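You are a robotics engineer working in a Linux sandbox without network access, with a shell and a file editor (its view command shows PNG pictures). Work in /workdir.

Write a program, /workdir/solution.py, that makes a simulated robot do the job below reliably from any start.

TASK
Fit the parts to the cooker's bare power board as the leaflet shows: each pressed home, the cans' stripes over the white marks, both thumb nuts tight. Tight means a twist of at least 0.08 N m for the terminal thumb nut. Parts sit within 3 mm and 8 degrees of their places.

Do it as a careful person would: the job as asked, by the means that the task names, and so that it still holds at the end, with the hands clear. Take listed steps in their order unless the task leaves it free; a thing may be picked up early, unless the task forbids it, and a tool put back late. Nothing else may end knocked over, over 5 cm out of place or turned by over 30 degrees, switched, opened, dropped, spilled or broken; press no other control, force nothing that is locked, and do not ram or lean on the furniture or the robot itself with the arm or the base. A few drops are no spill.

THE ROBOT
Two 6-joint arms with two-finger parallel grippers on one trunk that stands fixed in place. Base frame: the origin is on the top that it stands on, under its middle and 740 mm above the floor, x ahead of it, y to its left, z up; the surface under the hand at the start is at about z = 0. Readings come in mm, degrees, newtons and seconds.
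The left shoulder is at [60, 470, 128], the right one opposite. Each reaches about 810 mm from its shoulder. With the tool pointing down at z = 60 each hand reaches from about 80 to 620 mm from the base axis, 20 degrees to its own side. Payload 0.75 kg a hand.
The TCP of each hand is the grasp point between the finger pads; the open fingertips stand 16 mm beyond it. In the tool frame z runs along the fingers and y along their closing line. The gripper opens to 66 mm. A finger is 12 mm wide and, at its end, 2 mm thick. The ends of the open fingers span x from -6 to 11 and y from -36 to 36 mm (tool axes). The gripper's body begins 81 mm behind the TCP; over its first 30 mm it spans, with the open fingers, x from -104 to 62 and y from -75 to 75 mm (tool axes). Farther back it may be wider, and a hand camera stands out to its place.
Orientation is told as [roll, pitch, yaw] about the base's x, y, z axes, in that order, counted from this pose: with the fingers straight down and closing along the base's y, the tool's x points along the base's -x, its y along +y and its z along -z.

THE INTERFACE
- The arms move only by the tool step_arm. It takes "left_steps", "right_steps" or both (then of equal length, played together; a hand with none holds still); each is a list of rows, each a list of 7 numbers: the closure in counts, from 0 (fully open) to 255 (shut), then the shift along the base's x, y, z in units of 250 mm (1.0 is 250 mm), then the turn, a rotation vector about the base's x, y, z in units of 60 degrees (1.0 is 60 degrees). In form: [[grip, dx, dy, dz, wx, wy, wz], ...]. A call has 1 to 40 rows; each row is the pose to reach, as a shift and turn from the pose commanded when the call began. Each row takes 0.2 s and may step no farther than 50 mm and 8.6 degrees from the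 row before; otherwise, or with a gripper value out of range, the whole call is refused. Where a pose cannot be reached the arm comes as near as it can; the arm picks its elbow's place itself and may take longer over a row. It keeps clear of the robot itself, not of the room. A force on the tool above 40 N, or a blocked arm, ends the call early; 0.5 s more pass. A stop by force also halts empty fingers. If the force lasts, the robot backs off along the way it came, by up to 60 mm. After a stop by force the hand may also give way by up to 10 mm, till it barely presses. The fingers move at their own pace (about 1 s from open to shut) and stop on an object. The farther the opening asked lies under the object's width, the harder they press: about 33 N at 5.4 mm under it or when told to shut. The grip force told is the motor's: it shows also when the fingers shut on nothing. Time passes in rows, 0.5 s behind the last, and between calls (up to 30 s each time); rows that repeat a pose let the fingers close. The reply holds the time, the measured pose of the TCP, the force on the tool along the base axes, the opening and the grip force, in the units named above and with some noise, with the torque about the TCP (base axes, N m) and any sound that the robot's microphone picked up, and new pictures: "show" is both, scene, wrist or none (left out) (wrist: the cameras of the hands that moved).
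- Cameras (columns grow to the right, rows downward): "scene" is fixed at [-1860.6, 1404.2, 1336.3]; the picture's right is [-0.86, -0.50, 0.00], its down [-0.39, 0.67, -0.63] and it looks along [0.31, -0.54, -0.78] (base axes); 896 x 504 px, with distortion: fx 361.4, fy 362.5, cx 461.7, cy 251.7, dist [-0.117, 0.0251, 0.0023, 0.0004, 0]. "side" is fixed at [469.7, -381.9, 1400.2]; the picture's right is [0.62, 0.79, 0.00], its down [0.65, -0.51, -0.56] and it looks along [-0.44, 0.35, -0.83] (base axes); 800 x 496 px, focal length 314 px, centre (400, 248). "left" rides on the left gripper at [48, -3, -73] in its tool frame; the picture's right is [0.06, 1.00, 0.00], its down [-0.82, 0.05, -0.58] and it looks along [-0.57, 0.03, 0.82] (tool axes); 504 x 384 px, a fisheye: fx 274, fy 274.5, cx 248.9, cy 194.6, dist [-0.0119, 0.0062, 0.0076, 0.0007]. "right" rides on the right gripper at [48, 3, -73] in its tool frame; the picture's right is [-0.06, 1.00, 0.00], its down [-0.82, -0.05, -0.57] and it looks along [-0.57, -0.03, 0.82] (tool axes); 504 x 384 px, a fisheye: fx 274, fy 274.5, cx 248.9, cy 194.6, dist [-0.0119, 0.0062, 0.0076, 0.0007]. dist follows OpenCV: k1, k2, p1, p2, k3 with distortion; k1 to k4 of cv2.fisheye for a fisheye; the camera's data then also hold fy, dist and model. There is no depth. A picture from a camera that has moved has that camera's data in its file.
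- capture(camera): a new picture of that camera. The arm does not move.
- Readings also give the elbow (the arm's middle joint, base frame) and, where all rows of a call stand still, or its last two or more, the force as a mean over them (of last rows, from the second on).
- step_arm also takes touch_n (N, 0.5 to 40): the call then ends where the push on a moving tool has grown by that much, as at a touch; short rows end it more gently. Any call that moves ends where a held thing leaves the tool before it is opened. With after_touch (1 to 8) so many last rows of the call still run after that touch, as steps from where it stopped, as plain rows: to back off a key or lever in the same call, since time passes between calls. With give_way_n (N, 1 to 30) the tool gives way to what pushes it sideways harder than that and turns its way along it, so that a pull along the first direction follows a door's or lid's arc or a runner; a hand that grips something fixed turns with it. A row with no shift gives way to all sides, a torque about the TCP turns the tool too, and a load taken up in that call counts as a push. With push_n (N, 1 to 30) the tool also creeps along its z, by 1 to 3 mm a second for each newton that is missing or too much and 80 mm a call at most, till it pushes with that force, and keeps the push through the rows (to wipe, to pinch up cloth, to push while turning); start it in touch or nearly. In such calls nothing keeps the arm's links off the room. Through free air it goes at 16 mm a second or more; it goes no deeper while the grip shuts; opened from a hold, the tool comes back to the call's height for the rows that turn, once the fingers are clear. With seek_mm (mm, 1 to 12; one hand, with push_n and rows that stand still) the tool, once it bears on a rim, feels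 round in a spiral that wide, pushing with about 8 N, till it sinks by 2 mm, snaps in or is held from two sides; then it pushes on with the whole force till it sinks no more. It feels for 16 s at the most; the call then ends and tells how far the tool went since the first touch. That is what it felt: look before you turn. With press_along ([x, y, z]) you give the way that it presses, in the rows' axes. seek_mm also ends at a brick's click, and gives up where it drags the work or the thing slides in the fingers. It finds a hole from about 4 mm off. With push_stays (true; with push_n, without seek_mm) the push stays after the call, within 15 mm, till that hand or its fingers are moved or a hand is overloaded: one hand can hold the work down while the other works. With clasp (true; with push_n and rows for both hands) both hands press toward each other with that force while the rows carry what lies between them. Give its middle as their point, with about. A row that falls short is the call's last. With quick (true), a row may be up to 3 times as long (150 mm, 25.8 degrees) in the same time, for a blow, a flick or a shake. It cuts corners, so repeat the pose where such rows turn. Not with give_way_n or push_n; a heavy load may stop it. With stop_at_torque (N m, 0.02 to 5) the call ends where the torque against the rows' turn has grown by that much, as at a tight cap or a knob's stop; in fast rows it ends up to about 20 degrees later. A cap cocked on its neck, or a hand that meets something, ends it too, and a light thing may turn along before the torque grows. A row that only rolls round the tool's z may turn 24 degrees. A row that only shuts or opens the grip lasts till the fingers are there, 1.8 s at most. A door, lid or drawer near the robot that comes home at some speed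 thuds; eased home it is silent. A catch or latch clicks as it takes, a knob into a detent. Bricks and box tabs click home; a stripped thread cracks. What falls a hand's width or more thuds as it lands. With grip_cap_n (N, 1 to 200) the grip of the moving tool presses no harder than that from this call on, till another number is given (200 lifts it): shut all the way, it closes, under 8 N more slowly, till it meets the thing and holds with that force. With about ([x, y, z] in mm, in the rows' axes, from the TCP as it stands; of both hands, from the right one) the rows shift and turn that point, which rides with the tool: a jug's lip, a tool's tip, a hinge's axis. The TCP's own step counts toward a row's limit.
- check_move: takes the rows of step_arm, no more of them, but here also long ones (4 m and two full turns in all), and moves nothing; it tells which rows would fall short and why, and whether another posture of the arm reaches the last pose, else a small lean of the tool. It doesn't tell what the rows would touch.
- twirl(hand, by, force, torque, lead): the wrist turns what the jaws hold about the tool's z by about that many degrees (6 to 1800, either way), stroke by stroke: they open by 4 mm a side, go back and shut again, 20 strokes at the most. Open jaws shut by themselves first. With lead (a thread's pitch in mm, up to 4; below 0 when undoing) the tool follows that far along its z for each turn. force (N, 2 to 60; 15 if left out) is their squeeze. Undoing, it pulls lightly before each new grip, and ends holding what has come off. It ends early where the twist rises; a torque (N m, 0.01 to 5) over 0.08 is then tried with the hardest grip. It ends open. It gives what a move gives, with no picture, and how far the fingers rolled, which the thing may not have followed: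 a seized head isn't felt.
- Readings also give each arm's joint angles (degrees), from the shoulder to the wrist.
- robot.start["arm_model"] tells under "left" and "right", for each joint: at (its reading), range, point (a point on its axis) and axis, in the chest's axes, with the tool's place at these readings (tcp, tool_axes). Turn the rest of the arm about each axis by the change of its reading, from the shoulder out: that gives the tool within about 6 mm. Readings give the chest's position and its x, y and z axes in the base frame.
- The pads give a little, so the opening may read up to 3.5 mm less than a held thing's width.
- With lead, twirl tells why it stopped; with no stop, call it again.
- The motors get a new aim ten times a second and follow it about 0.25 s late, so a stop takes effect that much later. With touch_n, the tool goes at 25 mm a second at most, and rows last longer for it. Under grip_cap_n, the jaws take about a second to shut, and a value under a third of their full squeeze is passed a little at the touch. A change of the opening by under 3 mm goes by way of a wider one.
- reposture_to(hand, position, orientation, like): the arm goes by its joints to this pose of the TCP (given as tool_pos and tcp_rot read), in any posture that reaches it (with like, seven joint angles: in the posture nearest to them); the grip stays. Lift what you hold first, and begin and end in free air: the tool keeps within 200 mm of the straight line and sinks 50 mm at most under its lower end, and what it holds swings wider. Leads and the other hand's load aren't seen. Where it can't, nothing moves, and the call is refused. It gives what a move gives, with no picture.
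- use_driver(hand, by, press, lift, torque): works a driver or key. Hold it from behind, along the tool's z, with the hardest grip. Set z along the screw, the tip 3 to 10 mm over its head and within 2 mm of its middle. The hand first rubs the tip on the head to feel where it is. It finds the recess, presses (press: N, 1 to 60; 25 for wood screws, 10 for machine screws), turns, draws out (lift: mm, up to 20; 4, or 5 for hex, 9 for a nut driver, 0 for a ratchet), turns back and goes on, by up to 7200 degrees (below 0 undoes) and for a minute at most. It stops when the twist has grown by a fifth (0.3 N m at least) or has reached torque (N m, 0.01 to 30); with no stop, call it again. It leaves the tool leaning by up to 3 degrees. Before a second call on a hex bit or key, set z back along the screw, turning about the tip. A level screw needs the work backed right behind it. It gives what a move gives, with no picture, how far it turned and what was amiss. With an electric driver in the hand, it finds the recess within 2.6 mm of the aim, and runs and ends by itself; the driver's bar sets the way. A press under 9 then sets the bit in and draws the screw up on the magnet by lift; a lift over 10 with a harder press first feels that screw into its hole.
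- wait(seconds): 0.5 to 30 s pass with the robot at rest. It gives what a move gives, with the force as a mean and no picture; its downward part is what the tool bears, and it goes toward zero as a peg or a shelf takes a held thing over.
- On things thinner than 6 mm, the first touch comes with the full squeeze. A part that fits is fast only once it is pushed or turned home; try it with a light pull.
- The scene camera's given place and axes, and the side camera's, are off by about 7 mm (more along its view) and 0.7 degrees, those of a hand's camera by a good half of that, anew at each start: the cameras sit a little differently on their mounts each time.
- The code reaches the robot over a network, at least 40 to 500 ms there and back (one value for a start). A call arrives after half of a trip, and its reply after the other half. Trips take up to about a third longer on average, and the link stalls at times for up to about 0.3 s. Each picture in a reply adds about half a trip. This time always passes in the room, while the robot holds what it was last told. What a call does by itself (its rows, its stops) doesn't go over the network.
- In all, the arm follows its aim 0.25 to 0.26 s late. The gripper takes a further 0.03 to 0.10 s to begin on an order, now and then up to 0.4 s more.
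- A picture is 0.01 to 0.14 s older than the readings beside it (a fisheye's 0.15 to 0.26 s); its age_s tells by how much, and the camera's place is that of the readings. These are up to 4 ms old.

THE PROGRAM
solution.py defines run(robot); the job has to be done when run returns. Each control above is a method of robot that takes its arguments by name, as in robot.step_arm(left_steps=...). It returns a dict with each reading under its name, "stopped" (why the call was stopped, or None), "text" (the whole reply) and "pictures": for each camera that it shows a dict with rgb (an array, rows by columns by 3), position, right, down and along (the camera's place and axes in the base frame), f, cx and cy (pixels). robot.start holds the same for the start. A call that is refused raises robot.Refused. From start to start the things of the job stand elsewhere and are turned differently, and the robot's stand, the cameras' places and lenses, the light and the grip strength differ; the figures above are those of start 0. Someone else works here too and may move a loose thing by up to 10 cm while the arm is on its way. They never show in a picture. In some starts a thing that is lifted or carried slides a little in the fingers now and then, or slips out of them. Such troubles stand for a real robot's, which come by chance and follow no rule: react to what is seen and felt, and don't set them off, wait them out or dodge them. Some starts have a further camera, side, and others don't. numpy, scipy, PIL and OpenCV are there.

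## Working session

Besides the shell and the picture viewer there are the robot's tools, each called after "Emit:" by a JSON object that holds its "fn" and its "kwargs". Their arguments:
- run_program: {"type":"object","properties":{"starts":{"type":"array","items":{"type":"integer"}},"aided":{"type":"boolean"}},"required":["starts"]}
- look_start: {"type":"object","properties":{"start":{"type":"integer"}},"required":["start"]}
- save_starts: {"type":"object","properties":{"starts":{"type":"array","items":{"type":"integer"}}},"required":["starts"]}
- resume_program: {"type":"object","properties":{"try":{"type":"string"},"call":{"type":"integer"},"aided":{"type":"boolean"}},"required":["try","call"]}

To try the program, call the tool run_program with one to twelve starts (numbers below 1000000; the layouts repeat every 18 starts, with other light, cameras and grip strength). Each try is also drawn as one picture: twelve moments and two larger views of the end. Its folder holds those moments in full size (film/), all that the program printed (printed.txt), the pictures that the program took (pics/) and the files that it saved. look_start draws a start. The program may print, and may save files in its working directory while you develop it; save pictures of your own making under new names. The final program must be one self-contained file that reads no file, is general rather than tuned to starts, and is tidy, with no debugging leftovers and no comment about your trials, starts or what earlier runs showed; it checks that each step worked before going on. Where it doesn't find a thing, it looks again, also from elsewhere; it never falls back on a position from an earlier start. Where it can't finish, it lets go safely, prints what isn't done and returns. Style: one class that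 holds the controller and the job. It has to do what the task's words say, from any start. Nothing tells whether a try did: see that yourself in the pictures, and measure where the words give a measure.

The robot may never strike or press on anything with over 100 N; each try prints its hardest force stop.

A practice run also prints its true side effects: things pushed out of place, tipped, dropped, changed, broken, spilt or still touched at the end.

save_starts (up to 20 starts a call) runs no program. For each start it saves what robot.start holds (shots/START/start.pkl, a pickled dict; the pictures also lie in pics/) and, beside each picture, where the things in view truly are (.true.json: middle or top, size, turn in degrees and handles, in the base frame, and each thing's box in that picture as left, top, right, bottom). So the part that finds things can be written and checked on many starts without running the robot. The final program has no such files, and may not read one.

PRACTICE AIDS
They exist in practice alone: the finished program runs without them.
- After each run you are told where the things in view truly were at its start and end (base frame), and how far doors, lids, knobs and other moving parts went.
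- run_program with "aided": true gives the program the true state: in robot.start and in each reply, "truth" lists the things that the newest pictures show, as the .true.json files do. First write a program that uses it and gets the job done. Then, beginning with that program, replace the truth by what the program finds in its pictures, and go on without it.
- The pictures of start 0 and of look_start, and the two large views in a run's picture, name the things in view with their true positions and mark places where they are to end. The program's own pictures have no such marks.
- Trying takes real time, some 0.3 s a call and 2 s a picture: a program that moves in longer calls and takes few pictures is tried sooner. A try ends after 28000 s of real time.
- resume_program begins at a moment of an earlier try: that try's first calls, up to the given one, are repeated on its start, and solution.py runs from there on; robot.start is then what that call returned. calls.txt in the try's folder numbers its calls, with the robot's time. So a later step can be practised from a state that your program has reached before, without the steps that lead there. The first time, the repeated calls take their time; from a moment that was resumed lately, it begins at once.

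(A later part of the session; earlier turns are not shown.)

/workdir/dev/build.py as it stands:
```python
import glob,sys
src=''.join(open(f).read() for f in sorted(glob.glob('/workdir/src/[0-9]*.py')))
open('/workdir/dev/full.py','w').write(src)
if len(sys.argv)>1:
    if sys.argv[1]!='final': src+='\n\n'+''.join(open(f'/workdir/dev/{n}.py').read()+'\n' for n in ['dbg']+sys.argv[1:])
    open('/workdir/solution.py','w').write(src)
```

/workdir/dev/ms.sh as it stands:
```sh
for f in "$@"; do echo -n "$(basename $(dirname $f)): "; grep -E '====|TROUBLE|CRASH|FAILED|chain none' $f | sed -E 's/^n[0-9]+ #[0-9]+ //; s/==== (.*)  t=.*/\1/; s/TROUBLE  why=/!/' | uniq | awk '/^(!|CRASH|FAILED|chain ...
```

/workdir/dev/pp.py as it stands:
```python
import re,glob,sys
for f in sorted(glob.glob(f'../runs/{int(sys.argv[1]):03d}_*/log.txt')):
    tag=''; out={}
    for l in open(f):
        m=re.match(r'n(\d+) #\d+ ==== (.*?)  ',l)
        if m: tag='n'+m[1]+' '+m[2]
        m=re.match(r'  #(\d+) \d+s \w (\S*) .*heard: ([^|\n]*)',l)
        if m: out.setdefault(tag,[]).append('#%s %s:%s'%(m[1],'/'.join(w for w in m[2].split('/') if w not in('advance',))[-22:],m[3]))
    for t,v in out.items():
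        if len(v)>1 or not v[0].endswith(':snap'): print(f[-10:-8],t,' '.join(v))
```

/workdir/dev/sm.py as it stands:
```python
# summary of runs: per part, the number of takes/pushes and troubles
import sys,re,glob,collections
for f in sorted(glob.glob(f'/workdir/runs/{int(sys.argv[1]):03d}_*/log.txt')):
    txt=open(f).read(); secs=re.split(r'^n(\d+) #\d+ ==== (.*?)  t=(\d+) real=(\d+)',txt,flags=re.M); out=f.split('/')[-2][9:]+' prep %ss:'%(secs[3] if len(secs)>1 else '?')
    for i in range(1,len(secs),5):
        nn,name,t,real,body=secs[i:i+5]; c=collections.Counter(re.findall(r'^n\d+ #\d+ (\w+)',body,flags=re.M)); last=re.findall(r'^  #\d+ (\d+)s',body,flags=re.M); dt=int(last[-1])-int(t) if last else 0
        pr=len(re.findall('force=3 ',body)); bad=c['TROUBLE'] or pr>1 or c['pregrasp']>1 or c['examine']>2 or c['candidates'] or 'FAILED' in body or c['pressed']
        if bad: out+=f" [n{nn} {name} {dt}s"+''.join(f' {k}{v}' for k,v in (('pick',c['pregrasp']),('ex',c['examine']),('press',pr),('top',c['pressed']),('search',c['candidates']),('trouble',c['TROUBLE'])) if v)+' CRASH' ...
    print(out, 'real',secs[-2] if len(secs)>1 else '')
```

View /tmp/o.png

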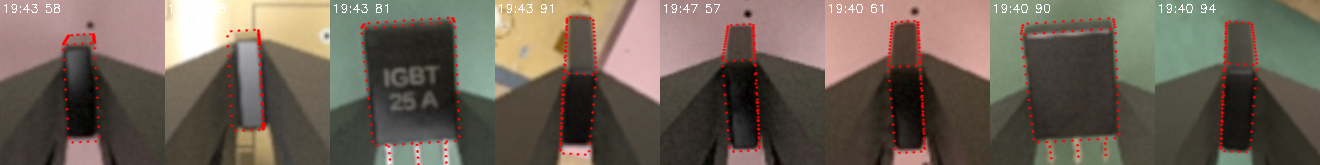

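```bash
cd /workdir/dev; sleep 100; tail -5 /tmp/m1.txt; bash ms.sh ../runs/m_start2[678]/log.txt; grep -c ==== ../runs/m_start2[678]/log.txt; pgrep -f mock.py
```

```text
Setback: the left hand missed the heat sink.
m_start26: [heat sink: !the left hand missed the heat sink] 
m_start27: 
m_start28: 
../runs/m_start26/log.txt:18
../runs/m_start27/log.txt:18
../runs/m_start28/log.txt:18
```

```bash
cd /workdir/dev; python3 build.py e7; df -h /workdir | tail -1; du -sh ../runs
```

```text
/dev/vda        252G  8.6G   73G  11% /
6.6G	../runs
```

Emit:
{"fn": "run_program", "kwargs": {"starts": [46,48,49,50,51,52,53,54,62,65], "aided": true}}

```text
start 46: the program ran to its end; ended at 1762 s after 825 calls; force stops 0; side effects: none; picture: runs/020_start46/film.png
truly, at the start (base frame, mm): power transistor middle [178.0, -250.0, 29.0], turned -90.0 degrees; bridge rectifier middle [288.0, -190.0, 29.0], turned -90.0 degrees; finned heat sink middle [381.0, 189.0, 30.0], turned -20.0 degrees; black box capacitor middle [366.0, -327.0, 13.0], turned 1.0 degrees; blue box capacitor middle [295.0, 298.0, 11.0], turned -180.0 degrees; ring choke middle [131.0, -285.0, 19.0], turned -171.0 degrees; yellow box capacitor middle [219.0, -311.0, 19.0], turned -85.0 degrees; disc varistor middle [233.0, 225.0, 27.0], turned -90.0 degrees; brown can capacitor middle [265.0, -362.0, 8.0], turned -100.0 degrees; small transformer middle [412.0, 43.0, 12.0], turned -162.0 degrees; blue can capacitor middle [439.0, -85.0, 6.0], turned -38.0 degrees; spring clip middle [144.0, -35.0, 26.0], turned -90.0 degrees; spring clip middle [144.0, -85.0, 26.0], turned -90.0 degrees; terminal thumb nut middle [226.0, 190.0, 27.0], turned 41.0 degrees; terminal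 thumb nut middle [228.0, -272.0, 27.0], turned 162.0 degrees; ceramic fuse middle [143.0, 35.0, 25.0], turned -90.0 degrees
truly, at the end (base frame, mm): power transistor middle [290.0, -22.0, 50.0], turned -90.0 degrees; bridge rectifier middle [291.0, -62.0, 50.0], turned 90.0 degrees; finned heat sink middle [371.0, 188.0, 30.0], turned -38.0 degrees; black box capacitor middle [366.0, -327.0, 13.0], turned 0.0 degrees; blue box capacitor middle [294.0, 301.0, 11.0], turned -180.0 degrees; ring choke middle [131.0, -285.0, 19.0], turned -170.0 degrees; yellow box capacitor middle [219.0, -310.0, 19.0], turned -85.0 degrees; disc varistor middle [230.0, 226.0, 27.0], turned -90.0 degrees; brown can capacitor middle [265.0, -362.0, 8.0], turned -100.0 degrees; small transformer middle [412.0, 43.0, 12.0], turned -162.0 degrees; blue can capacitor middle [211.0, -22.0, 49.0], turned -90.0 degrees; round buzzer middle [105.0, 83.0, 6.0], turned -49.0 degrees; spring clip middle [292.0, -64.0, 58.0], turned 89.0 degrees; spring clip middle [290.0, -21.0, 58.0], turned -90.0 degrees; terminal thumb nut middle [279.0, 179.0, 27.0], turned 38.0 degrees; terminal thumb nut middle [228.0, -271.0, 27.0], turned 162.0 degrees
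Setback: the heat sink left the fingers.
Setback: the left hand missed the heat sink.
Setback: the heat sink left the fingers.
Setback: the left hand missed the heat sink.
Setback: the heat sink left the fingers.
Setback: the heat sink left the fingers.
Setback: the left hand missed the heat sink.

start 48: the program ran to its end; ended at 1111 s after 488 calls; force stops 0; side effects: none; picture: runs/020_start48/film.png
truly, at the start (base frame, mm): power transistor middle [128.0, -250.0, 29.0], turned -90.0 degrees; bridge rectifier middle [238.0, -190.0, 29.0], turned -90.0 degrees; finned heat sink middle [372.0, 140.0, 13.0], turned 102.0 degrees; black box capacitor middle [306.0, -330.0, 13.0], turned -3.0 degrees; blue box capacitor middle [47.0, 267.0, 7.0], turned -88.0 degrees; ring choke middle [321.0, -37.0, 19.0], turned -177.0 degrees; yellow box capacitor middle [3.0, -189.0, 7.0], turned 84.0 degrees; disc varistor middle [183.0, 225.0, 27.0], turned -90.0 degrees; brown can capacitor middle [93.0, -331.0, 8.0], turned -78.0 degrees; small transformer middle [53.0, 116.0, 12.0], turned -68.0 degrees; blue can capacitor middle [229.0, 295.0, 6.0], turned -69.0 degrees; blue can capacitor middle [56.0, -272.0, 6.0], turned -172.0 degrees; round buzzer middle [87.0, 102.0, 21.0], turned 110.0 degrees; spring clip middle [94.0, -35.0, 26.0], turned -90.0 degrees; spring clip middle [94.0, -85.0, 26.0], turned -90.0 degrees; terminal thumb nut middle [210.0, 194.0, 27.0], turned 112.0 degrees
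truly, at the end (base frame, mm): power transistor middle [242.0, -23.0, 50.0], turned 90.0 degrees; bridge rectifier middle [242.0, -63.0, 50.0], turned 90.0 degrees; finned heat sink middle [260.0, -45.0, 51.0], turned -90.0 degrees; black box capacitor middle [306.0, -330.0, 13.0], turned -3.0 degrees; blue box capacitor middle [47.0, 267.0, 7.0], turned -88.0 degrees; ring choke middle [321.0, -37.0, 19.0], turned -177.0 degrees; yellow box capacitor middle [3.0, -189.0, 7.0], turned 84.0 degrees; disc varistor middle [183.0, 225.0, 27.0], turned -90.0 degrees; brown can capacitor middle [93.0, -331.0, 8.0], turned -78.0 degrees; small transformer middle [53.0, 116.0, 12.0], turned -68.0 degrees; blue can capacitor middle [163.0, -24.0, 49.0], turned -90.0 degrees; blue can capacitor middle [163.0, -56.0, 49.0], turned -90.0 degrees; spring clip middle [244.0, -63.0, 60.0], turned 90.0 degrees; spring clip middle [244.0, -23.0, 60.0], turned -90.0 degrees; terminal thumb nut middle [210.0, 194.0, 27.0], turned 112.0 degrees; terminal thumb nut middle [194.0, -206.0, 27.0], turned 123.0 degrees
Setback: the left hand missed the heat sink.
Setback: the left hand missed the blue can.

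start 49: the program ran to its end; ended at 1253 s after 477 calls; force stops 0; side effects: none; picture: runs/020_start49/film.png
truly, at the start (base frame, mm): power transistor middle [128.0, -300.0, 29.0], turned -90.0 degrees; bridge rectifier middle [238.0, -240.0, 29.0], turned -90.0 degrees; finned heat sink middle [132.0, 280.0, 16.0], turned 39.0 degrees; black box capacitor middle [22.0, -296.0, 18.0], turned -3.0 degrees; blue box capacitor middle [324.0, 247.0, 14.0], turned 132.0 degrees; ring choke middle [382.0, -247.0, 7.0], turned -37.0 degrees; yellow box capacitor middle [402.0, -53.0, 7.0], turned -85.0 degrees; disc varistor middle [183.0, 175.0, 27.0], turned -90.0 degrees; brown can capacitor middle [337.0, -137.0, 20.0], turned -73.0 degrees; small transformer middle [225.0, 253.0, 12.0], turned -52.0 degrees; blue can capacitor middle [27.0, 205.0, 6.0], turned -111.0 degrees; blue can capacitor middle [321.0, -418.0, 6.0], turned -99.0 degrees; round buzzer middle [279.0, 212.0, 21.0], turned 159.0 degrees; spring clip middle [94.0, -85.0, 26.0], turned -90.0 degrees; spring clip middle [94.0, -135.0, 26.0], turned -90.0 degrees; terminal thumb nut middle [235.0, 135.0, 27.0], turned -111.0 degrees
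truly, at the end (base frame, mm): power transistor middle [242.0, -74.0, 50.0], turned 91.0 degrees; bridge rectifier middle [243.0, -114.0, 50.0], turned -89.0 degrees; finned heat sink middle [260.0, -96.0, 51.0], turned -89.0 degrees; black box capacitor middle [22.0, -296.0, 18.0], turned -3.0 degrees; blue box capacitor middle [324.0, 247.0, 14.0], turned 132.0 degrees; ring choke middle [382.0, -247.0, 7.0], turned -37.0 degrees; yellow box capacitor middle [402.0, -53.0, 7.0], turned -85.0 degrees; disc varistor middle [183.0, 175.0, 27.0], turned -90.0 degrees; brown can capacitor middle [337.0, -137.0, 20.0], turned -73.0 degrees; small transformer middle [225.0, 253.0, 12.0], turned -52.0 degrees; blue can capacitor middle [164.0, -109.0, 49.0], turned -89.0 degrees; blue can capacitor middle [163.0, -76.0, 49.0], turned -89.0 degrees; spring clip middle [245.0, -115.0, 60.0], turned 91.0 degrees; spring clip middle [244.0, -75.0, 60.0], turned 90.0 degrees; terminal thumb nut middle [235.0, 135.0, 27.0], turned -111.0 degrees; ceramic fuse middle [160.0, 5.0, 49.0], turned -89.0 degrees
Setback: the right hand missed the fuse.

start 50: the program ran to its end; ended at 1267 s after 485 calls; force stops 0; side effects: none; picture: runs/020_start50/film.png
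truly, at the start (base frame, mm): power transistor middle [128.0, -250.0, 29.0], turned -90.0 degrees; bridge rectifier middle [238.0, -190.0, 29.0], turned -90.0 degrees; finned heat sink middle [364.0, 54.0, 20.0], turned -39.0 degrees; black box capacitor middle [268.0, -366.0, 9.0], turned 125.0 degrees; blue box capacitor middle [388.0, -35.0, 7.0], turned -151.0 degrees; ring choke middle [409.0, -312.0, 7.0], turned -150.0 degrees; yellow box capacitor middle [187.0, -310.0, 19.0], turned 18.0 degrees; disc varistor middle [183.0, 225.0, 27.0], turned -90.0 degrees; brown can capacitor middle [270.0, -294.0, 24.0], turned -9.0 degrees; small transformer middle [203.0, 307.0, 12.0], turned -73.0 degrees; blue can capacitor middle [269.0, 310.0, 6.0], turned -31.0 degrees; blue can capacitor middle [371.0, -142.0, 6.0], turned -89.0 degrees; spring clip middle [94.0, -35.0, 26.0], turned -90.0 degrees; spring clip middle [94.0, -85.0, 26.0], turned -90.0 degrees; terminal thumb nut middle [279.0, 210.0, 27.0], turned 151.0 degrees; terminal thumb nut middle [299.0, -274.0, 27.0], turned 116.0 degrees
truly, at the end (base frame, mm): power transistor middle [242.0, -23.0, 50.0], turned 90.0 degrees; bridge rectifier middle [242.0, -63.0, 50.0], turned -90.0 degrees; finned heat sink middle [260.0, -45.0, 51.0], turned -90.0 degrees; black box capacitor middle [268.0, -366.0, 9.0], turned 125.0 degrees; blue box capacitor middle [388.0, -35.0, 7.0], turned -151.0 degrees; ring choke middle [409.0, -312.0, 7.0], turned -150.0 degrees; yellow box capacitor middle [187.0, -310.0, 19.0], turned 18.0 degrees; disc varistor middle [183.0, 225.0, 27.0], turned -90.0 degrees; small transformer middle [203.0, 307.0, 12.0], turned -73.0 degrees; blue can capacitor middle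 [163.0, -56.0, 49.0], turned -90.0 degrees; blue can capacitor middle [163.0, -23.0, 49.0], turned -90.0 degrees; spring clip middle [244.0, -63.0, 60.0], turned 90.0 degrees; spring clip middle [244.0, -23.0, 60.0], turned -90.0 degrees; terminal thumb nut middle [279.0, 210.0, 27.0], turned 151.0 degrees; ceramic fuse middle [161.0, 57.0, 49.0], turned -90.0 degrees; circuit board holder middle [213.0, -15.0, 38.0], turned -90.0 degrees
Setback: the right hand missed the fuse.

start 51: the program ran to its end; ended at 1319 s after 501 calls; force stops 0; side effects: none; picture: runs/020_start51/film.png
truly, at the start (base frame, mm): power transistor middle [178.0, -250.0, 29.0], turned -90.0 degrees; bridge rectifier middle [288.0, -190.0, 29.0], turned -90.0 degrees; finned heat sink middle [105.0, 152.0, 20.0], turned 176.0 degrees; black box capacitor middle [422.0, 23.0, 9.0], turned -75.0 degrees; blue box capacitor middle [426.0, 68.0, 7.0], turned -177.0 degrees; ring choke middle [175.0, -337.0, 7.0], turned -42.0 degrees; yellow box capacitor middle [288.0, -359.0, 7.0], turned 164.0 degrees; disc varistor middle [233.0, 225.0, 27.0], turned -90.0 degrees; small transformer middle [84.0, 236.0, 12.0], turned 57.0 degrees; blue can capacitor middle [428.0, 102.0, 6.0], turned -77.0 degrees; blue can capacitor middle [371.0, -296.0, 18.0], turned -42.0 degrees; round buzzer middle [342.0, 277.0, 21.0], turned 8.0 degrees; spring clip middle [144.0, -35.0, 26.0], turned -90.0 degrees; spring clip middle [144.0, -85.0, 26.0], turned -90.0 degrees; terminal thumb nut middle [241.0, 193.0, 27.0], turned -67.0 degrees; terminal thumb nut middle [231.0, -208.0, 27.0], turned 162.0 degrees
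truly, at the end (base frame, mm): power transistor middle [292.0, -23.0, 50.0], turned 90.0 degrees; bridge rectifier middle [292.0, -63.0, 50.0], turned -90.0 degrees; finned heat sink middle [310.0, -45.0, 51.0], turned -90.0 degrees; black box capacitor middle [422.0, 23.0, 9.0], turned -75.0 degrees; blue box capacitor middle [426.0, 68.0, 7.0], turned -177.0 degrees; yellow box capacitor middle [288.0, -359.0, 7.0], turned 164.0 degrees; disc varistor middle [233.0, 225.0, 27.0], turned -90.0 degrees; small transformer middle [84.0, 236.0, 12.0], turned 57.0 degrees; blue can capacitor middle [213.0, -57.0, 49.0], turned -90.0 degrees; blue can capacitor middle [213.0, -23.0, 49.0], turned -90.0 degrees; round buzzer middle [342.0, 277.0, 21.0], turned 8.0 degrees; spring clip middle [294.0, -63.0, 60.0], turned 91.0 degrees; terminal thumb nut middle [241.0, 193.0, 27.0], turned -67.0 degrees; ceramic fuse middle [211.0, 57.0, 49.0], turned -90.0 degrees; circuit board holder middle [263.0, -15.0, 38.0], turned -90.0 degrees; circuit job board middle [258.0, -15.0, 16.0], turned -90.0 degrees
Setback: the right hand missed the blue can.

start 52: the program ran to its end; ended at 1333 s after 564 calls; force stops 0; side effects: none; picture: runs/020_start52/film.png
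truly, at the start (base frame, mm): power transistor middle [228.0, -200.0, 29.0], turned -90.0 degrees; bridge rectifier middle [338.0, -140.0, 29.0], turned -90.0 degrees; finned heat sink middle [466.0, 163.0, 19.0], turned 56.0 degrees; black box capacitor middle [321.0, -301.0, 9.0], turned -14.0 degrees; blue box capacitor middle [145.0, 257.0, 7.0], turned -95.0 degrees; ring choke middle [487.0, 68.0, 7.0], turned 81.0 degrees; yellow box capacitor middle [429.0, 77.0, 19.0], turned 96.0 degrees; disc varistor middle [283.0, 275.0, 27.0], turned -90.0 degrees; brown can capacitor middle [499.0, -227.0, 8.0], turned -157.0 degrees; small transformer middle [184.0, 360.0, 12.0], turned 20.0 degrees; blue can capacitor middle [443.0, -80.0, 18.0], turned 40.0 degrees; blue can capacitor middle [406.0, -245.0, 19.0], turned -28.0 degrees; round buzzer middle [253.0, 351.0, 7.0], turned 52.0 degrees; spring clip middle [194.0, 15.0, 26.0], turned -90.0 degrees; spring clip middle [194.0, -35.0, 26.0], turned -90.0 degrees; terminal thumb nut middle [315.0, 221.0, 27.0], turned -76.0 degrees
truly, at the end (base frame, mm): power transistor middle [342.0, 27.0, 50.0], turned 90.0 degrees; bridge rectifier middle [342.0, -13.0, 50.0], turned -90.0 degrees; finned heat sink middle [360.0, 5.0, 51.0], turned -90.0 degrees; black box capacitor middle [321.0, -301.0, 9.0], turned -14.0 degrees; blue box capacitor middle [69.0, 280.0, 7.0], turned -94.0 degrees; ring choke middle [487.0, 68.0, 7.0], turned 81.0 degrees; yellow box capacitor middle [429.0, 77.0, 19.0], turned 96.0 degrees; brown can capacitor middle [499.0, -227.0, 8.0], turned -157.0 degrees; small transformer middle [184.0, 360.0, 12.0], turned 20.0 degrees; blue can capacitor middle [263.0, -6.0, 49.0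], turned -90.0 degrees; blue can capacitor middle [263.0, 27.0, 49.0], turned -90.0 degrees; spring clip middle [344.0, -13.0, 60.0], turned 90.0 degrees; spring clip middle [344.0, 27.0, 60.0], turned -91.0 degrees; terminal thumb nut middle [331.0, -184.0, 27.0], turned 83.0 degrees; ceramic fuse middle [261.0, 107.0, 50.0], turned 90.0 degrees; circuit board holder middle [313.0, 35.0, 38.0], turned -90.0 degrees
Setback: the left hand missed the heat sink.

start 53: the program ran to its end; ended at 1100 s after 458 calls; force stops 0; side effects: none; picture: runs/020_start53/film.png
truly, at the start (base frame, mm): power transistor middle [178.0, -200.0, 29.0], turned -90.0 degrees; bridge rectifier middle [288.0, -140.0, 29.0], turned -90.0 degrees; finned heat sink middle [129.0, 245.0, 25.0], turned 89.0 degrees; black box capacitor middle [441.0, 45.0, 9.0], turned -69.0 degrees; blue box capacitor middle [195.0, 334.0, 19.0], turned 146.0 degrees; ring choke middle [384.0, -260.0, 19.0], turned 12.0 degrees; yellow box capacitor middle [199.0, -249.0, 20.0], turned -173.0 degrees; disc varistor middle [233.0, 275.0, 27.0], turned -90.0 degrees; brown can capacitor middle [467.0, -211.0, 8.0], turned -99.0 degrees; small transformer middle [489.0, 262.0, 8.0], turned 131.0 degrees; blue can capacitor middle [420.0, 205.0, 6.0], turned -153.0 degrees; blue can capacitor middle [297.0, -317.0, 6.0], turned -104.0 degrees; round buzzer middle [270.0, 365.0, 7.0], turned 108.0 degrees; spring clip middle [144.0, 15.0, 26.0], turned -90.0 degrees; spring clip middle [144.0, -35.0, 26.0], turned -90.0 degrees; terminal thumb nut middle [271.0, 286.0, 27.0], turned 102.0 degrees
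truly, at the end (base frame, mm): power transistor middle [292.0, 27.0, 50.0], turned 90.0 degrees; bridge rectifier middle [292.0, -13.0, 50.0], turned 90.0 degrees; finned heat sink middle [310.0, 5.0, 51.0], turned -90.0 degrees; black box capacitor middle [441.0, 45.0, 9.0], turned -69.0 degrees; blue box capacitor middle [195.0, 334.0, 19.0], turned 146.0 degrees; ring choke middle [384.0, -260.0, 19.0], turned 12.0 degrees; yellow box capacitor middle [199.0, -249.0, 20.0], turned -173.0 degrees; disc varistor middle [233.0, 275.0, 27.0], turned -90.0 degrees; brown can capacitor middle [477.0, -271.0, 8.0], turned 67.0 degrees; small transformer middle [489.0, 262.0, 8.0], turned 131.0 degrees; blue can capacitor middle [213.0, -6.0, 49.0], turned -90.0 degrees; blue can capacitor middle [213.0, 28.0, 49.0], turned -90.0 degrees; round buzzer middle [270.0, 365.0, 7.0], turned 108.0 degrees; spring clip middle [294.0, -13.0, 60.0], turned 90.0 degrees; spring clip middle [294.0, 27.0, 60.0], turned -89.0 degrees; terminal thumb nut middle [271.0, 286.0, 27.0], turned 102.0 degrees

start 54: the program ran to its end; ended at 1269 s after 487 calls; force stops 0; side effects: none; picture: runs/020_start54/film.png
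truly, at the start (base frame, mm): power transistor middle [178.0, -250.0, 29.0], turned -90.0 degrees; bridge rectifier middle [288.0, -190.0, 29.0], turned -90.0 degrees; finned heat sink middle [161.0, 297.0, 20.0], turned -141.0 degrees; black box capacitor middle [373.0, -355.0, 9.0], turned -104.0 degrees; blue box capacitor middle [120.0, 218.0, 19.0], turned -24.0 degrees; ring choke middle [282.0, -327.0, 13.0], turned 90.0 degrees; yellow box capacitor middle [130.0, -331.0, 13.0], turned 115.0 degrees; disc varistor middle [233.0, 225.0, 27.0], turned -90.0 degrees; brown can capacitor middle [444.0, 7.0, 8.0], turned 1.0 degrees; small transformer middle [104.0, 85.0, 12.0], turned -95.0 degrees; blue can capacitor middle [216.0, -149.0, 18.0], turned 112.0 degrees; blue can capacitor middle [230.0, -338.0, 6.0], turned -101.0 degrees; round buzzer middle [437.0, -121.0, 7.0], turned -75.0 degrees; spring clip middle [144.0, -35.0, 26.0], turned -90.0 degrees; spring clip middle [144.0, -85.0, 26.0], turned -90.0 degrees; terminal thumb nut middle [225.0, 191.0, 27.0], turned -56.0 degrees
truly, at the end (base frame, mm): power transistor middle [292.0, -23.0, 50.0], turned 90.0 degrees; bridge rectifier middle [292.0, -64.0, 50.0], turned -90.0 degrees; finned heat sink middle [310.0, -45.0, 51.0], turned -90.0 degrees; black box capacitor middle [373.0, -355.0, 9.0], turned -104.0 degrees; blue box capacitor middle [120.0, 218.0, 19.0], turned -24.0 degrees; ring choke middle [246.0, -390.0, 7.0], turned -87.0 degrees; disc varistor middle [233.0, 225.0, 27.0], turned -90.0 degrees; brown can capacitor middle [444.0, 7.0, 8.0], turned 1.0 degrees; small transformer middle [104.0, 85.0, 12.0], turned -95.0 degrees; blue can capacitor middle [213.0, -23.0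, 49.0], turned -90.0 degrees; blue can capacitor middle [213.0, -56.0, 49.0], turned -90.0 degrees; round buzzer middle [437.0, -121.0, 7.0], turned -75.0 degrees; spring clip middle [294.0, -63.0, 60.0], turned 90.0 degrees; spring clip middle [294.0, -23.0, 60.0], turned 89.0 degrees; terminal thumb nut middle [225.0, 191.0, 27.0], turned -56.0 degrees; ceramic fuse middle [211.0, 57.0, 49.0], turned 90.0 degrees
Setback: the left hand missed the heat sink.
Setback: the right hand missed the fuse.

start 62: the program ran to its end; ended at 1224 s after 548 calls; force stops 0; side effects: none; picture: runs/020_start62/film.png
truly, at the start (base frame, mm): power transistor middle [178.0, -200.0, 29.0], turned -90.0 degrees; bridge rectifier middle [288.0, -140.0, 29.0], turned -90.0 degrees; finned heat sink middle [121.0, 222.0, 21.0], turned 88.0 degrees; black box capacitor middle [427.0, 100.0, 17.0], turned -99.0 degrees; blue box capacitor middle [326.0, 324.0, 19.0], turned -169.0 degrees; yellow box capacitor middle [427.0, -175.0, 7.0], turned -80.0 degrees; disc varistor middle [233.0, 275.0, 27.0], turned -90.0 degrees; brown can capacitor middle [412.0, -6.0, 8.0], turned -144.0 degrees; small transformer middle [206.0, 375.0, 12.0], turned -59.0 degrees; blue can capacitor middle [183.0, 238.0, 28.0], turned -60.0 degrees; round buzzer middle [419.0, -105.0, 7.0], turned -175.0 degrees; spring clip middle [144.0, 15.0, 26.0], turned -90.0 degrees; spring clip middle [144.0, -35.0, 26.0], turned -90.0 degrees; terminal thumb nut middle [367.0, 219.0, 27.0], turned 180.0 degrees; terminal thumb nut middle [217.0, -223.0, 27.0], turned 159.0 degrees; ceramic fuse middle [143.0, 85.0, 25.0], turned -90.0 degrees
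truly, at the end (base frame, mm): power transistor middle [290.0, 31.0, 50.0], turned -90.0 degrees; bridge rectifier middle [290.0, -10.0, 50.0], turned 90.0 degrees; finned heat sink middle [308.0, 9.0, 51.0], turned -90.0 degrees; black box capacitor middle [427.0, 100.0, 17.0], turned -99.0 degrees; blue box capacitor middle [321.0, 327.0, 19.0], turned -169.0 degrees; yellow box capacitor middle [427.0, -175.0, 7.0], turned -80.0 degrees; brown can capacitor middle [412.0, -6.0, 8.0], turned -144.0 degrees; blue can capacitor middle [210.0, 30.0, 49.0], turned -90.0 degrees; blue can capacitor middle [211.0, -3.0, 49.0], turned -90.0 degrees; round buzzer middle [419.0, -105.0, 7.0], turned -175.0 degrees; spring clip middle [291.0, -9.0, 60.0], turned -91.0 degrees; spring clip middle [291.0, 31.0, 60.0], turned 89.0 degrees; ceramic fuse middle [208.0, 110.0, 49.0], turned 90.0 degrees; circuit board holder middle [260.0, 38.0, 38.0], turned -90.0 degrees; circuit job board middle [256.0, 39.0, 16.0], turned -90.0 degrees; power board leaflet middle [545.0, -1.0, 133.0], turned -89.0 degrees
Setback: the left hand missed the heat sink.
Setback: the blue can left the fingers.
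Setback: the blue can left the fingers.
Setback: the blue can left the fingers.

start 65: the program ran to its end; ended at 1240 s after 466 calls; force stops 0; side effects: none; picture: runs/020_start65/film.png
truly, at the start (base frame, mm): power transistor middle [178.0, -250.0, 29.0], turned -90.0 degrees; bridge rectifier middle [288.0, -190.0, 29.0], turned -90.0 degrees; finned heat sink middle [408.0, 215.0, 22.0], turned -162.0 degrees; black box capacitor middle [444.0, 23.0, 9.0], turned 63.0 degrees; blue box capacitor middle [157.0, 323.0, 7.0], turned 11.0 degrees; ring choke middle [389.0, -64.0, 19.0], turned -39.0 degrees; yellow box capacitor middle [377.0, -307.0, 19.0], turned -160.0 degrees; disc varistor middle [233.0, 225.0, 27.0], turned -90.0 degrees; small transformer middle [289.0, 296.0, 12.0], turned 11.0 degrees; blue can capacitor middle [211.0, 322.0, 6.0], turned -99.0 degrees; blue can capacitor middle [232.0, -282.0, 28.0], turned 100.0 degrees; spring clip middle [144.0, -35.0, 26.0], turned -90.0 degrees; spring clip middle [144.0, -85.0, 26.0], turned -90.0 degrees; terminal thumb nut middle [213.0, 165.0, 27.0], turned -180.0 degrees; terminal thumb nut middle [308.0, -252.0, 27.0], turned 134.0 degrees; ceramic fuse middle [143.0, 35.0, 25.0], turned -90.0 degrees
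truly, at the end (base frame, mm): power transistor middle [296.0, 98.0, 50.0], turned 87.0 degrees; bridge rectifier middle [294.0, 59.0, 50.0], turned -93.0 degrees; finned heat sink middle [313.0, 76.0, 51.0], turned -93.0 degrees; black box capacitor middle [444.0, 23.0, 9.0], turned 63.0 degrees; blue box capacitor middle [179.0, 429.0, 7.0], turned -3.0 degrees; ring choke middle [392.0, 59.0, 19.0], turned -68.0 degrees; yellow box capacitor middle [381.0, -185.0, 19.0], turned 173.0 degrees; disc varistor middle [249.0, 349.0, 27.0], turned -93.0 degrees; small transformer middle [307.0, 414.0, 12.0], turned -3.0 degrees; blue can capacitor middle [217.0, 103.0, 49.0], turned -93.0 degrees; blue can capacitor middle [229.0, -57.0, 27.0], turned -89.0 degrees; spring clip middle [296.0, 58.0, 60.0], turned 88.0 degrees; spring clip middle [298.0, 98.0, 60.0], turned 88.0 degrees; terminal thumb nut middle [226.0, 290.0, 27.0], turned 177.0 degrees; terminal thumb nut middle [301.0, -121.0, 27.0], turned 131.0 degrees; ceramic fuse middle [218.0, 182.0, 49.0], turned -93.0 degrees
Setback: the blue can left the fingers.
Setback: the blue can left the fingers.
Setback: no grasp reaches the blue can.
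Setback: no grasp reaches the blue can.
Setback: no grasp reaches the blue can.
Setback: no grasp reaches the blue can.
Setback: no grasp reaches the blue can.
Setback: no grasp reaches the blue can.
Setback: no grasp reaches the blue can.
Setback: no grasp reaches the blue can.
```

```bash
cd /workdir/dev; python3 sm.py 20 | cut -c1-400; python3 pp.py 20 | cut -c1-250; grep -n "====" ../runs/020_start65/log.txt | tail -2
```

```text
46 prep 383s: [n83 heat sink 302s pick7 search1 trouble7 CRASH FAILED] [n165 clip 318s pick3 top3 CRASH FAILED] [n273 clip 307s pick3 top2 CRASH FAILED] [n374 fuse 182s pick2 top1] [n432 blue can 116s pick2 ex1] real 2350
48 prep 327s: [n71 heat sink 194s pick4 ex2 trouble1] [n175 blue can 131s pick3 ex1 trouble1] [n209 blue can 114s pick2 ex1] real 1431
49 prep 346s: [n73 heat sink 110s pick2 ex1] [n142 fuse 135s pick2 trouble1] [n174 blue can 127s pick2 ex1] [n202 blue can 262s pick3 ex1 top1 search1] real 1346
50 prep 383s: [n143 clip 163s pick1 top2] [n176 fuse 123s pick2 trouble1] [n202 blue can 120s pick2 ex1] [n227 blue can 104s pick2 ex1] real 1464
51 prep 401s: [n98 clip 141s pick1 top2] [n134 clip 137s pick1 top2] [n187 blue can 195s pick3 ex1 trouble1] [n227 blue can 137s pick2 ex1] real 1531
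52 prep 389s: [n79 heat sink 157s pick3 ex1 top1 trouble1] [n113 clip 152s pick1 top2] [n149 clip 135s pick1 top2] [n204 blue can 113s pick2 ex1] [n232 blue can 198s pick2 ex2] real 1465
53 prep 388s: [n103 clip 109s pick1 top2] [n132 clip 105s pick1 top2] [n183 blue can 100s pick2 ex1] [n211 blue can 113s pick2 ex1] real 1364
54 prep 414s: [n77 heat sink 201s pick4 ex3 trouble1] [n113 clip 122s pick1 top2] [n172 fuse 111s pick2 trouble1] [n198 blue can 112s pick2 ex1] [n223 blue can 117s pick2 ex1] real 1591
62 prep 367s: [n88 heat sink 90s pick2 trouble1] [n115 clip 168s pick1 ex1 top2] [n199 blue can 182s pick4 trouble3] [n274 blue can 126s pick2 ex1] real 1612
65 prep 351s: [n169 blue can 107s pick2 ex1] [n194 blue can 305s pick3 ex1 search2 trouble10 CRASH FAILED] real 1281
48 n105 clip #275 insert/press/push:snap, pop #281 t/withdraw/set_opening:snap
48 n128 clip #309 insert/press/push:snap, pop #315 t/withdraw/set_opening:snap
49 n97 clip #219 insert/press/push:snap, pop #225 t/withdraw/set_opening:snap
49 n120 clip #253 insert/press/push:snap #254 insert/press/push:pop #255 t/withdraw/set_opening:snap
50 n143 clip #305 insert/press/push:snap #306 insert/press/push:pop #337 /press_home/press/push:snap
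51 n98 clip #234 insert/press/push:snap, pop #266 /press_home/press/push:snap
51 n134 clip #293 insert/press/push:snap, pop #327 /press_home/press/push:snap
52 n79 heat sink #231 insert/press/push:snap #233 t/withdraw/set_opening:pop #244 /press_home/press/push:snap
52 n113 clip #284 insert/press/push:snap, pop #322 /press_home/press/push:snap
52 n149 clip #359 insert/press/push:snap, pop #390 /press_home/press/push:snap
53 n78 heat sink #213 insert/press/push:snap #214 insert/press/push:pop #215 t/withdraw/set_opening:snap
53 n103 clip #241 insert/press/push:snap #243 t/withdraw/set_opening:pop #267 /press_home/press/push:snap
53 n132 clip #291 insert/press/push:snap #292 insert/press/push:pop #318 /press_home/press/push:snap
54 n113 clip #282 insert/press/push:snap, pop #312 /press_home/press/push:snap
54 n149 clip #336 insert/press/push:snap, pop #342 t/withdraw/set_opening:snap
62 n115 clip #281 insert/press/push:snap, pop #316 /press_home/press/push:snap
65 n100 clip #230 insert/press/push:snap #231 insert/press/push:pop #232 t/withdraw/set_opening:snap
65 n119 clip #274 insert/press/push:snap, pop #280 t/withdraw/set_opening:snap
642:n169 #320 ==== blue can  t=828 real=1134
728:n194 #367 ==== blue can  t=935 real=1281
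```

```bash
cd /workdir/dev; ./L 20:65 194 300 | grep -v "rock.*up\[[^]]*\] F=" | cut -c1-150 | head -60
```

```text
n194 #367 ==== blue can t=935 real=1281
n195 #370 again d[0.1 0.1 0] r[0.1 -0.6 -0.3] TRUE[0.9 2 0.6] tilt 0 sc=77 sh=0.81
n196 #370 misfit beside=227.20 above=-21.12 turned=170.39
n197 #370 chain R 0.4 (w12 t0 p[0 0 10]) picktilt 0 
n198 #372 pregrasp d[-0.2 -0.3 -0.1] r[0 0.1 -0.1] TRUE[0.6 2.2 0.7] tilt 0 sh=0.85 opening=26.50
n199 #376 take off=[-0.3 0 0.8] opening=10.80 width=12.50
n200 #378 feel d[-0.5 0.2 -0.2] r[-0.2 -0.6 0.6] TRUE[1.1 2.9 -2.1] tilt 0 sc=41 sh=0.78
n201 #378 chain R 0.7 (w12 t1 p[0.8 -0.1 9.3]) 
! #379 r insert/go/travel stopped in row 5 (right hand): the held thing left the tool; the commanded pose is now the measured one
n202 #381 TROUBLE why=the blue can left the fingers
n203 #384 inspect at[238.9 -245.6 -20.2] up[0.3 0 0.9] TRUE[-5.3 -33.3 52.5] tilt 8 sc=-36 sh=0.11 lead=0.18
n204 #387 candidates blue can found=[(118, 233, -281)]
n205 #390 inspect at[233.2 -281.3 32] up[-0.1 0 1] TRUE[0.8 1.8 0.5] tilt 8 sc=74 sh=0.78 lead=15.17
n206 #390 misfit beside=226.10 above=-19.94 turned=172.57
n207 #390 chain R 0.5 (w12 t0 p[0 0 10]) picktilt 8 
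n208 #392 pregrasp d[-0.2 0.1 -0.1] r[0.3 0.1 -0.7] TRUE[0.9 2 0.6] tilt 8 sh=0.84 opening=26.50
n209 #398 take off=[0.1 0 0.2] opening=10.80 width=12.50
n210 #400 feel d[-0.2 0.4 -0.1] r[0.3 -1.5 0.2] TRUE[1.4 2.2 -2.2] tilt 7 sc=37 sh=0.73
n211 #400 chain R 0.6 (w12 t2 p[0.1 -0.4 9.8]) 
! #401 r insert/go/travel stopped in row 9 (right hand): the held thing left the tool; the commanded pose is now the measured one
n212 #403 TROUBLE why=the blue can left the fingers
n213 #406 inspect at[233.2 -192.8 -11.5] up[0.3 0.1 1] TRUE[-1.2 -14.5 45.8] tilt 8 sc=-19 sh=0.22 lead=0.23
n214 #409 candidates blue can found=[(21, 230, -208)]
n215 #412 inspect at[230.4 -208.1 34.4] up[-0.1 -0.1 1] TRUE[0.5 1.6 0] tilt 8 sc=71 sh=0.73 lead=12.09
n216 #412 misfit beside=152.93 above=-17.52 turned=133.41
n217 #412 chain R 0.5 (w12 t0 p[0 0 10]) picktilt 8 
n218 #414 pregrasp d[0.3 0.3 0.1] r[0 0.3 -0.8] TRUE[0.5 1.2 0] tilt 8 sh=0.79 opening=26.50
n219 #419 take off=[0.2 0 0.3] opening=10.80 width=12.50
n220 #421 feel d[-0.5 0.2 -0.2] r[1 -2.7 0.2] TRUE[1.1 2.3 -1.6] tilt 5 sc=35 sh=0.73
n221 #421 chain R 0.6 (w12 t3 p[0.3 -0.2 9.9]) 
n223 #422 feel d[-3.2 -1.9 -2.1] r[-5 17.9 1.4] TRUE[0 1.3 -3.2] tilt 21 best=12 sc=39 sh=0.70
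n224 #422 hover miss=[-3.5 4.5 25.5]
n225 #423 chain R 1.9 (w12 t16 p[2.8 1.3 13.1]) 
n226 #428 examine d[0.9 -0.5 -3.2] r[-0.6 2.1 2.7] TRUE[0 2.3 -0.8] tilt 72 sure=True slid=True sc=[73.8 72.1]
n227 #428 chain R 1.8 (w12 t18 p[2.3 1.1 14.1]) 
n229 #430 feel d[0.3 0.4 0.3] r[-0.4 0.1 0.9] TRUE[0.1 -0.2 -1.5] tilt 1 sc=31 sh=0.73
n230 #430 hover miss=[0 -1.9 31.5]
n232 #435 feel d[0 0.1 0] r[-0.2 -0.2 0.9] TRUE[0.6 0.1 -1.8] tilt 1 sc=45 sh=0.76
n233 #435 hover miss=[0.5 -0.2 0.8]
n234 #436 push force=1 off=[0 -0.1 1.3] F=[-3.9 -11 -0.2]
n235 #437 push force=8 off=[0 0.5 -3.1] F=[-1 -2.6 2]
n236 #438 push force=13 off=[0.2 0.5 -6.3] F=[1.3 3.4 4.5]
n240 #445 inspect at[232.3 -59.9 26.9] up[0 -1 -0.1] TRUE[0.2 2.9 -0.1] tilt 90 sc=93 sh=0.66 lead=14.03
n241 #445 misfit beside=9.88 above=-14.40 turned=93.77
n242 #445 chain none 
n243 #445 TROUBLE why=no grasp reaches the blue can
n247 #448 again d[-0.7 0.1 -0.4] r[2 -0.5 0.2] TRUE[0.6 2.2 0] tilt 90 sc=114 sh=0.75
n248 #448 misfit beside=9.35 above=-14.76 turned=91.80
n249 #448 chain none 
n250 #448 TROUBLE why=no grasp reaches the blue can
n254 #451 again d[-0.2 0.1 0.5] r[1.2 -0.1 0.4] TRUE[0.1 2 0.2] tilt 90 sc=107 sh=0.71
n255 #451 misfit beside=9.80 above=-15.10 turned=90.58
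n256 #451 chain none 
n257 #451 TROUBLE why=no grasp reaches the blue can
n261 #454 again d[0.2 -0.1 -0.5] r[0.7 -0.2 -0.1] TRUE[0.6 2.2 0.2] tilt 90 sc=114 sh=0.78
n262 #454 misfit beside=9.39 above=-15.17 turned=89.88
n263 #454 chain none 
n264 #454 TROUBLE why=no grasp reaches the blue can
n268 #457 again d[-0.1 -0.2 0.2] r[0.1 0.4 0.1] TRUE[0.4 2.1 0] tilt 90 sc=103 sh=0.70
n269 #457 misfit beside=9.57 above=-15.00 turned=89.75
```

```bash
cd /workdir/dev; ./L 20:62 199 274 | grep -v "rock.*up\[[^]]*\] F=" | grep -v "misfit\|hover\|push" | cut -c1-140 | head -50;  ./L 20:46 83 165 | grep -v "rock.*up\[[^]]*\] F=" | grep -v "misfit\|hover\|push" | cut -c1-140 | head -60
```

```text
n199 #384 ==== blue can t=917 real=1289
n200 #387 again d[0.1 0.4 0.2] r[0.8 0.8 -0.3] TRUE[3.6 -3.4 0.9] tilt 0 sc=63 sh=0.68
n202 #387 chain L 0.2 (w12 t0 p[0 0 10]) picktilt 1 
n203 #389 pregrasp d[-0.4 0.1 -0.2] r[-0.1 -0.2 -0.3] TRUE[3.7 -3.8 1.1] tilt 0 sh=0.76 opening=26.50
n204 #393 take off=[0.1 0.3 0.3] opening=11.40 width=12.50
! #395 l pick/slide stopped in row 2 (left hand): the held thing left the tool; the commanded pose is now the measured one
n205 #396 TROUBLE why=the blue can left the fingers
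n206 #400 inspect at[178.9 241.6 30.8] up[0 0 1] TRUE[4.1 -3.6 0.7] tilt 0 sc=75 sh=0.75 lead=11.51
n208 #400 chain L 1.4 (w12 t0 p[0 0 16.5]) picktilt 1 
n209 #402 pregrasp d[0.3 0.3 -0.1] r[0 0 -0.1] TRUE[3.7 -3.5 0.8] tilt 0 sh=0.79 opening=26.50
n210 #408 take off=[-0.3 0.4 0.3] opening=11.50 width=12.50
! #411 l pick/rock_loose stopped in row 2 (left hand): the held thing left the tool; the commanded pose is now the measured one
n213 #412 TROUBLE why=the blue can left the fingers
n214 #416 inspect at[179.2 241.5 29.8] up[0 0 1] TRUE[3.8 -3.5 1.7] tilt 0 sc=63 sh=0.66 lead=11.61
n216 #416 chain L 6.3 (w12 t0 p[0 0 10]) picktilt 1 
n217 #418 pregrasp d[0.5 -0.2 0] r[0 0.1 0.9] TRUE[3.7 -2.9 1.7] tilt 0 sh=0.75 opening=26.50
n218 #422 take off=[0 -0.3 0] opening=11.40 width=12.50
n222 #426 rock at[180.5 242.1 36.4] up[0 -0.1 1] TRUE[2.7 -2.9 -5] tilt 4 F=[4.4 -10.2 -1.3] op=11.5
n226 #430 rock at[179.8 238.6 35.8] up[0 0.2 1] TRUE[2.7 -1.9 -4.4] tilt 8 F=[-1.5 6.5 -2.6] op=11.4
n230 #434 rock at[181.4 242.9 35.5] up[0.1 -0.2 1] TRUE[2 -2.4 -3] tilt 11 F=[7.1 -6 -3.1] op=11.5
n234 #438 rock at[179.6 236.6 36.1] up[0 0.2 1] TRUE[1.7 -1.1 -3.7] tilt 14 F=[0.1 6.8 -0.6] op=11.4
n238 #442 rock at[179.9 245.6 35.2] up[0.1 -0.3 1] TRUE[3.8 -3.8 -1.8] tilt 17 F=[7.2 -6 -4.7] op=11.4
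n242 #446 rock at[178.1 234.4 36.8] up[-0.1 0.3 0.9] TRUE[0.9 -0.1 -3.5] tilt 19 F=[-0.1 3.4 -1] op=11.4
n246 #450 rock at[177.6 247 36.6] up[0.1 -0.3 0.9] TRUE[4.2 -5.1 -3.3] tilt 18 F=[0.7 0.1 6.9] op=11.4
n250 #454 rock at[178 234.1 36] up[-0.1 0.3 0.9] TRUE[0 0.2 -1.7] tilt 19 F=[1 4 -4.6] op=11.4
n251 #456 TROUBLE why=the blue can left the fingers
! #457 l look_at/close_views/travel stopped in row 1 (left hand): the held thing left the tool; the commanded pose is now the measured one
n252 #461 inspect at[177.1 244.2 35.8] up[0.1 -0.1 1] TRUE[3.9 -2.8 0.7] tilt 5 sc=72 sh=0.72 lead=14.30
n254 #461 chain L 5.5 (w12 t0 p[0 0 3.5]) picktilt 6 
n255 #463 pregrasp d[-0.3 0.2 -0.2] r[0.2 0.1 0.2] TRUE[3.9 -3.2 1] tilt 5 sh=0.75 opening=26.50
n256 #469 take off=[0.1 0.2 0.6] opening=11.00 width=12.50
n257 #471 feel d[0.5 -0.7 -0.5] r[-1.6 -3.2 0.5] TRUE[4.3 -3 -1.6] tilt 11 sc=47 sh=0.63
n258 #471 chain L 6.5 (w12 t4 p[-0.8 0.8 3.4]) 
n260 #472 feel d[0.2 0.1 -0.1] r[-0.5 -1 0.1] TRUE[1.8 -2.5 -0.7] tilt 2 sc=18 sh=0.73
n263 #476 feel d[0.1 0 -0.1] r[-0.6 -1.3 0.1] TRUE[1.6 -2.3 -0.9] tilt 1 sc=11 sh=0.71
n266 #480 feel d[0 0 0] r[0.5 0.6 0.1] TRUE[2.1 -3.1 -1.1] tilt 1 sc=8 sh=0.71
n273 #488 sits d[-0.5 -0.2 -0.2] r[0.5 -0.5 0.2] TRUE[0.6 -3 1.1] tilt 1 sc=38 sh=0.81 flipped=29.36
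n274 #488 ==== blue can t=1098 real=1612
n83 #194 ==== heat sink t=540 real=803
n84 #198 again d[0.3 0.2 0.4] r[-0.6 0.1 0.2] TRUE[8.6 -3.1 1.4] tilt 1 sc=485 sh=0.72
n86 #198 chain L 4.1 (w30 t15 p[-5.5 0 20.5]) picktilt 14 
n87 #200 pregrasp d[0.5 -0.1 -0.1] r[0.2 -0.4 0] TRUE[8.1 -2.8 1.5] tilt 1 sh=0.80 opening=44.00
n88 #210 take off=[-0.8 0.1 -0.1] opening=29.20 width=30.00
! #212 l pick/slide stopped in row 5 (left hand): the held thing left the tool; the commanded pose is now the measured one
n89 #213 TROUBLE why=the heat sink left the fingers
n90 #216 inspect at[370.4 196 34] up[0 -0.2 1] TRUE[8.7 -1.5 1.4] tilt 5 sc=449 sh=0.69 lead=85.20
n92 #216 chain L 4.9 (w20 t15 p[-4 5.2 22]) picktilt 18 
n93 #218 pregrasp d[0 0.6 -0.2] r[0.3 0.1 -0.3] TRUE[8.6 -2 1.7] tilt 5 sh=0.85 opening=33.60
n94 #226 take off=[-0.7 0.6 0.4] opening=30.00 width=19.60
n95 #228 TROUBLE why=the left hand missed the heat sink
n96 #232 inspect at[371.4 201.3 33.5] up[0 -0.1 1] TRUE[8.7 -3.1 1] tilt 5 sc=517 sh=0.76 lead=141.89
n98 #232 chain L 14.2 (w30 t15 p[-5.5 0 20.5]) picktilt 16 
n99 #234 pregrasp d[0.5 0.2 0] r[-0.1 -0.5 0] TRUE[8.1 -3.2 1] tilt 5 sh=0.80 opening=44.00
n100 #238 take off=[-0.7 0.2 -0.8] opening=29.20 width=30.00
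n104 #242 rock at[371 202.8 36.9] up[-0.1 -0.1 1] TRUE[9.3 -3.3 -1.5] tilt 6 F=[12.5 -13.1 -12] op=29.7
! #243 l pick/rock_loose stopped in row 1 (left hand): the held thing left the tool; the commanded pose is now the measured one
n105 #244 TROUBLE why=the heat sink left the fingers
n106 #247 inspect at[363.4 196.7 23] up[-1 0 -0.2] TRUE[1.3 -11.2 7.2] tilt 3 sc=144 sh=0.31 lead=20.88
n107 #250 inspect at[368.2 193.2 30.2] up[-0.2 0 -1] TRUE[-1.6 -9.6 -2.7] tilt 3 sc=140 sh=0.32 lead=16.48
n108 #253 candidates heat sink found=[(289, 356, 187)]
n109 #256 inspect at[358.9 185.7 33.6] up[0 0 1] TRUE[8 -2.9 0.9] tilt 3 sc=402 sh=0.73 lead=108.76
n111 #256 chain L 19.2 (w20 t15 p[-4 5.2 22]) picktilt 13 
n112 #258 pregrasp d[-0.1 0 -0.2] r[0.1 -0.2 0] TRUE[8.1 -3 1] tilt 3 sh=0.77 opening=33.60
n113 #271 TROUBLE why=the left hand missed the heat sink
n114 #274 inspect at[358.7 186.5 32.2] up[0 0 1] TRUE[8.3 -2.7 1.3] tilt 2 sc=489 sh=0.73 lead=120.27
n116 #274 chain LRL 24.9 (w30 t15 p[-5.5 0 12]) (w30 t135 p[-24 0 5]) (w20 t15 p[-4 5.2 22]) picktilt 17 
n117 #276 pregrasp d[0 0.1 0.1] r[0.1 -0.1 0] TRUE[8.2 -2.8 1.3] tilt 2 sh=0.83 opening=44.00
n118 #282 take off=[0.5 -0.4 -0.7] opening=29.20 width=30.00
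n122 #286 rock at[358.8 188.9 37.3] up[0 -0.1 1] TRUE[8.5 -2.9 0.2] tilt 6 F=[11.9 -9.1 -1.9] op=29.2
n126 #290 rock at[357.7 186.1 39.4] up[0 0.2 1] TRUE[8.9 -3.6 -4.9] tilt 3 F=[-10.2 12.7 -5.6] op=30.5
n130 #294 rock at[359.7 189.5 44] up[0 -0.2 1] TRUE[8.8 -3.2 -5.5] tilt 8 F=[9 -7.3 3.3] op=29.4
n134 #298 rock at[357.9 184 43.9] up[0 0.3 1] TRUE[8.5 -1.7 -9.6] tilt 4 F=[-7.5 11 -0.9] op=30.0
n138 #302 rock at[361.6 188.6 47.9] up[0 -0.3 1] TRUE[7.1 -3 -9.5] tilt 8 F=[10.4 -8 4.3] op=29.7
n142 #306 rock at[349.5 177.9 45.7] up[0 0.4 0.9] TRUE[19.7 5.1 -11.4] tilt 3 F=[-15.1 9.5 3.5] op=2.7
! #307 l pick/rock_loose stopped in row 4 (left hand): the held thing left the tool; the commanded pose is now the measured one
n143 #308 TROUBLE why=the heat sink left the fingers
n144 #312 inspect at[362 188.8 31.8] up[0 0 1] TRUE[9.2 -2.8 1.7] tilt 3 sc=431 sh=0.72 lead=97.95
n146 #312 chain L 29.1 (w30 t15 p[-5.5 0 20.5]) picktilt 13 
n147 #314 pregrasp d[1 0.7 0] r[0.1 -0.1 -0.2] TRUE[8 -2.8 1.8] tilt 3 sh=0.74 opening=44.00
n148 #319 take off=[-0.1 0.3 -1.3] opening=29.40 width=30.00
n152 #323 rock at[363.1 191.4 37.6] up[-0.1 -0.1 1] TRUE[8.3 -3.1 -0.1] tilt 7 F=[8.8 -6.7 -5.1] op=29.4
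n156 #327 rock at[364.2 189.1 36.1] up[0 0.1 1] TRUE[6.5 -3.4 -1.6] tilt 1 F=[-5.8 10.4 -3.5] op=29.4
! #330 l pick/rock_loose stopped in row 2 (left hand): the held thing left the tool; the commanded pose is now the measured one
n159 #331 TROUBLE why=the heat sink left the fingers
n160 #335 inspect at[363.1 189.7 32.1] up[0 0 1] TRUE[7.9 -2.9 1.4] tilt 1 sc=451 sh=0.75 lead=116.77
n162 #335 chain L 24.3 (w20 t30 p[-4 5.2 22]) picktilt 29 
n163 #337 pregrasp d[-0.3 0.3 0.8] r[0.1 0 0.1] TRUE[8 -3.3 0.6] tilt 1 sh=0.81 opening=33.60
n164 #350 TROUBLE why=the left hand missed the heat sink
CRASH   self.park(self.other(arm))   ~~~~~~~~~^^^^^^^^^^^^^^^^^  File "solution.py", line 2145, in park   if self.tag and self.reply['clock'
FAILED heat sink
n165 #350 ==== clip t=841 real=1263
```

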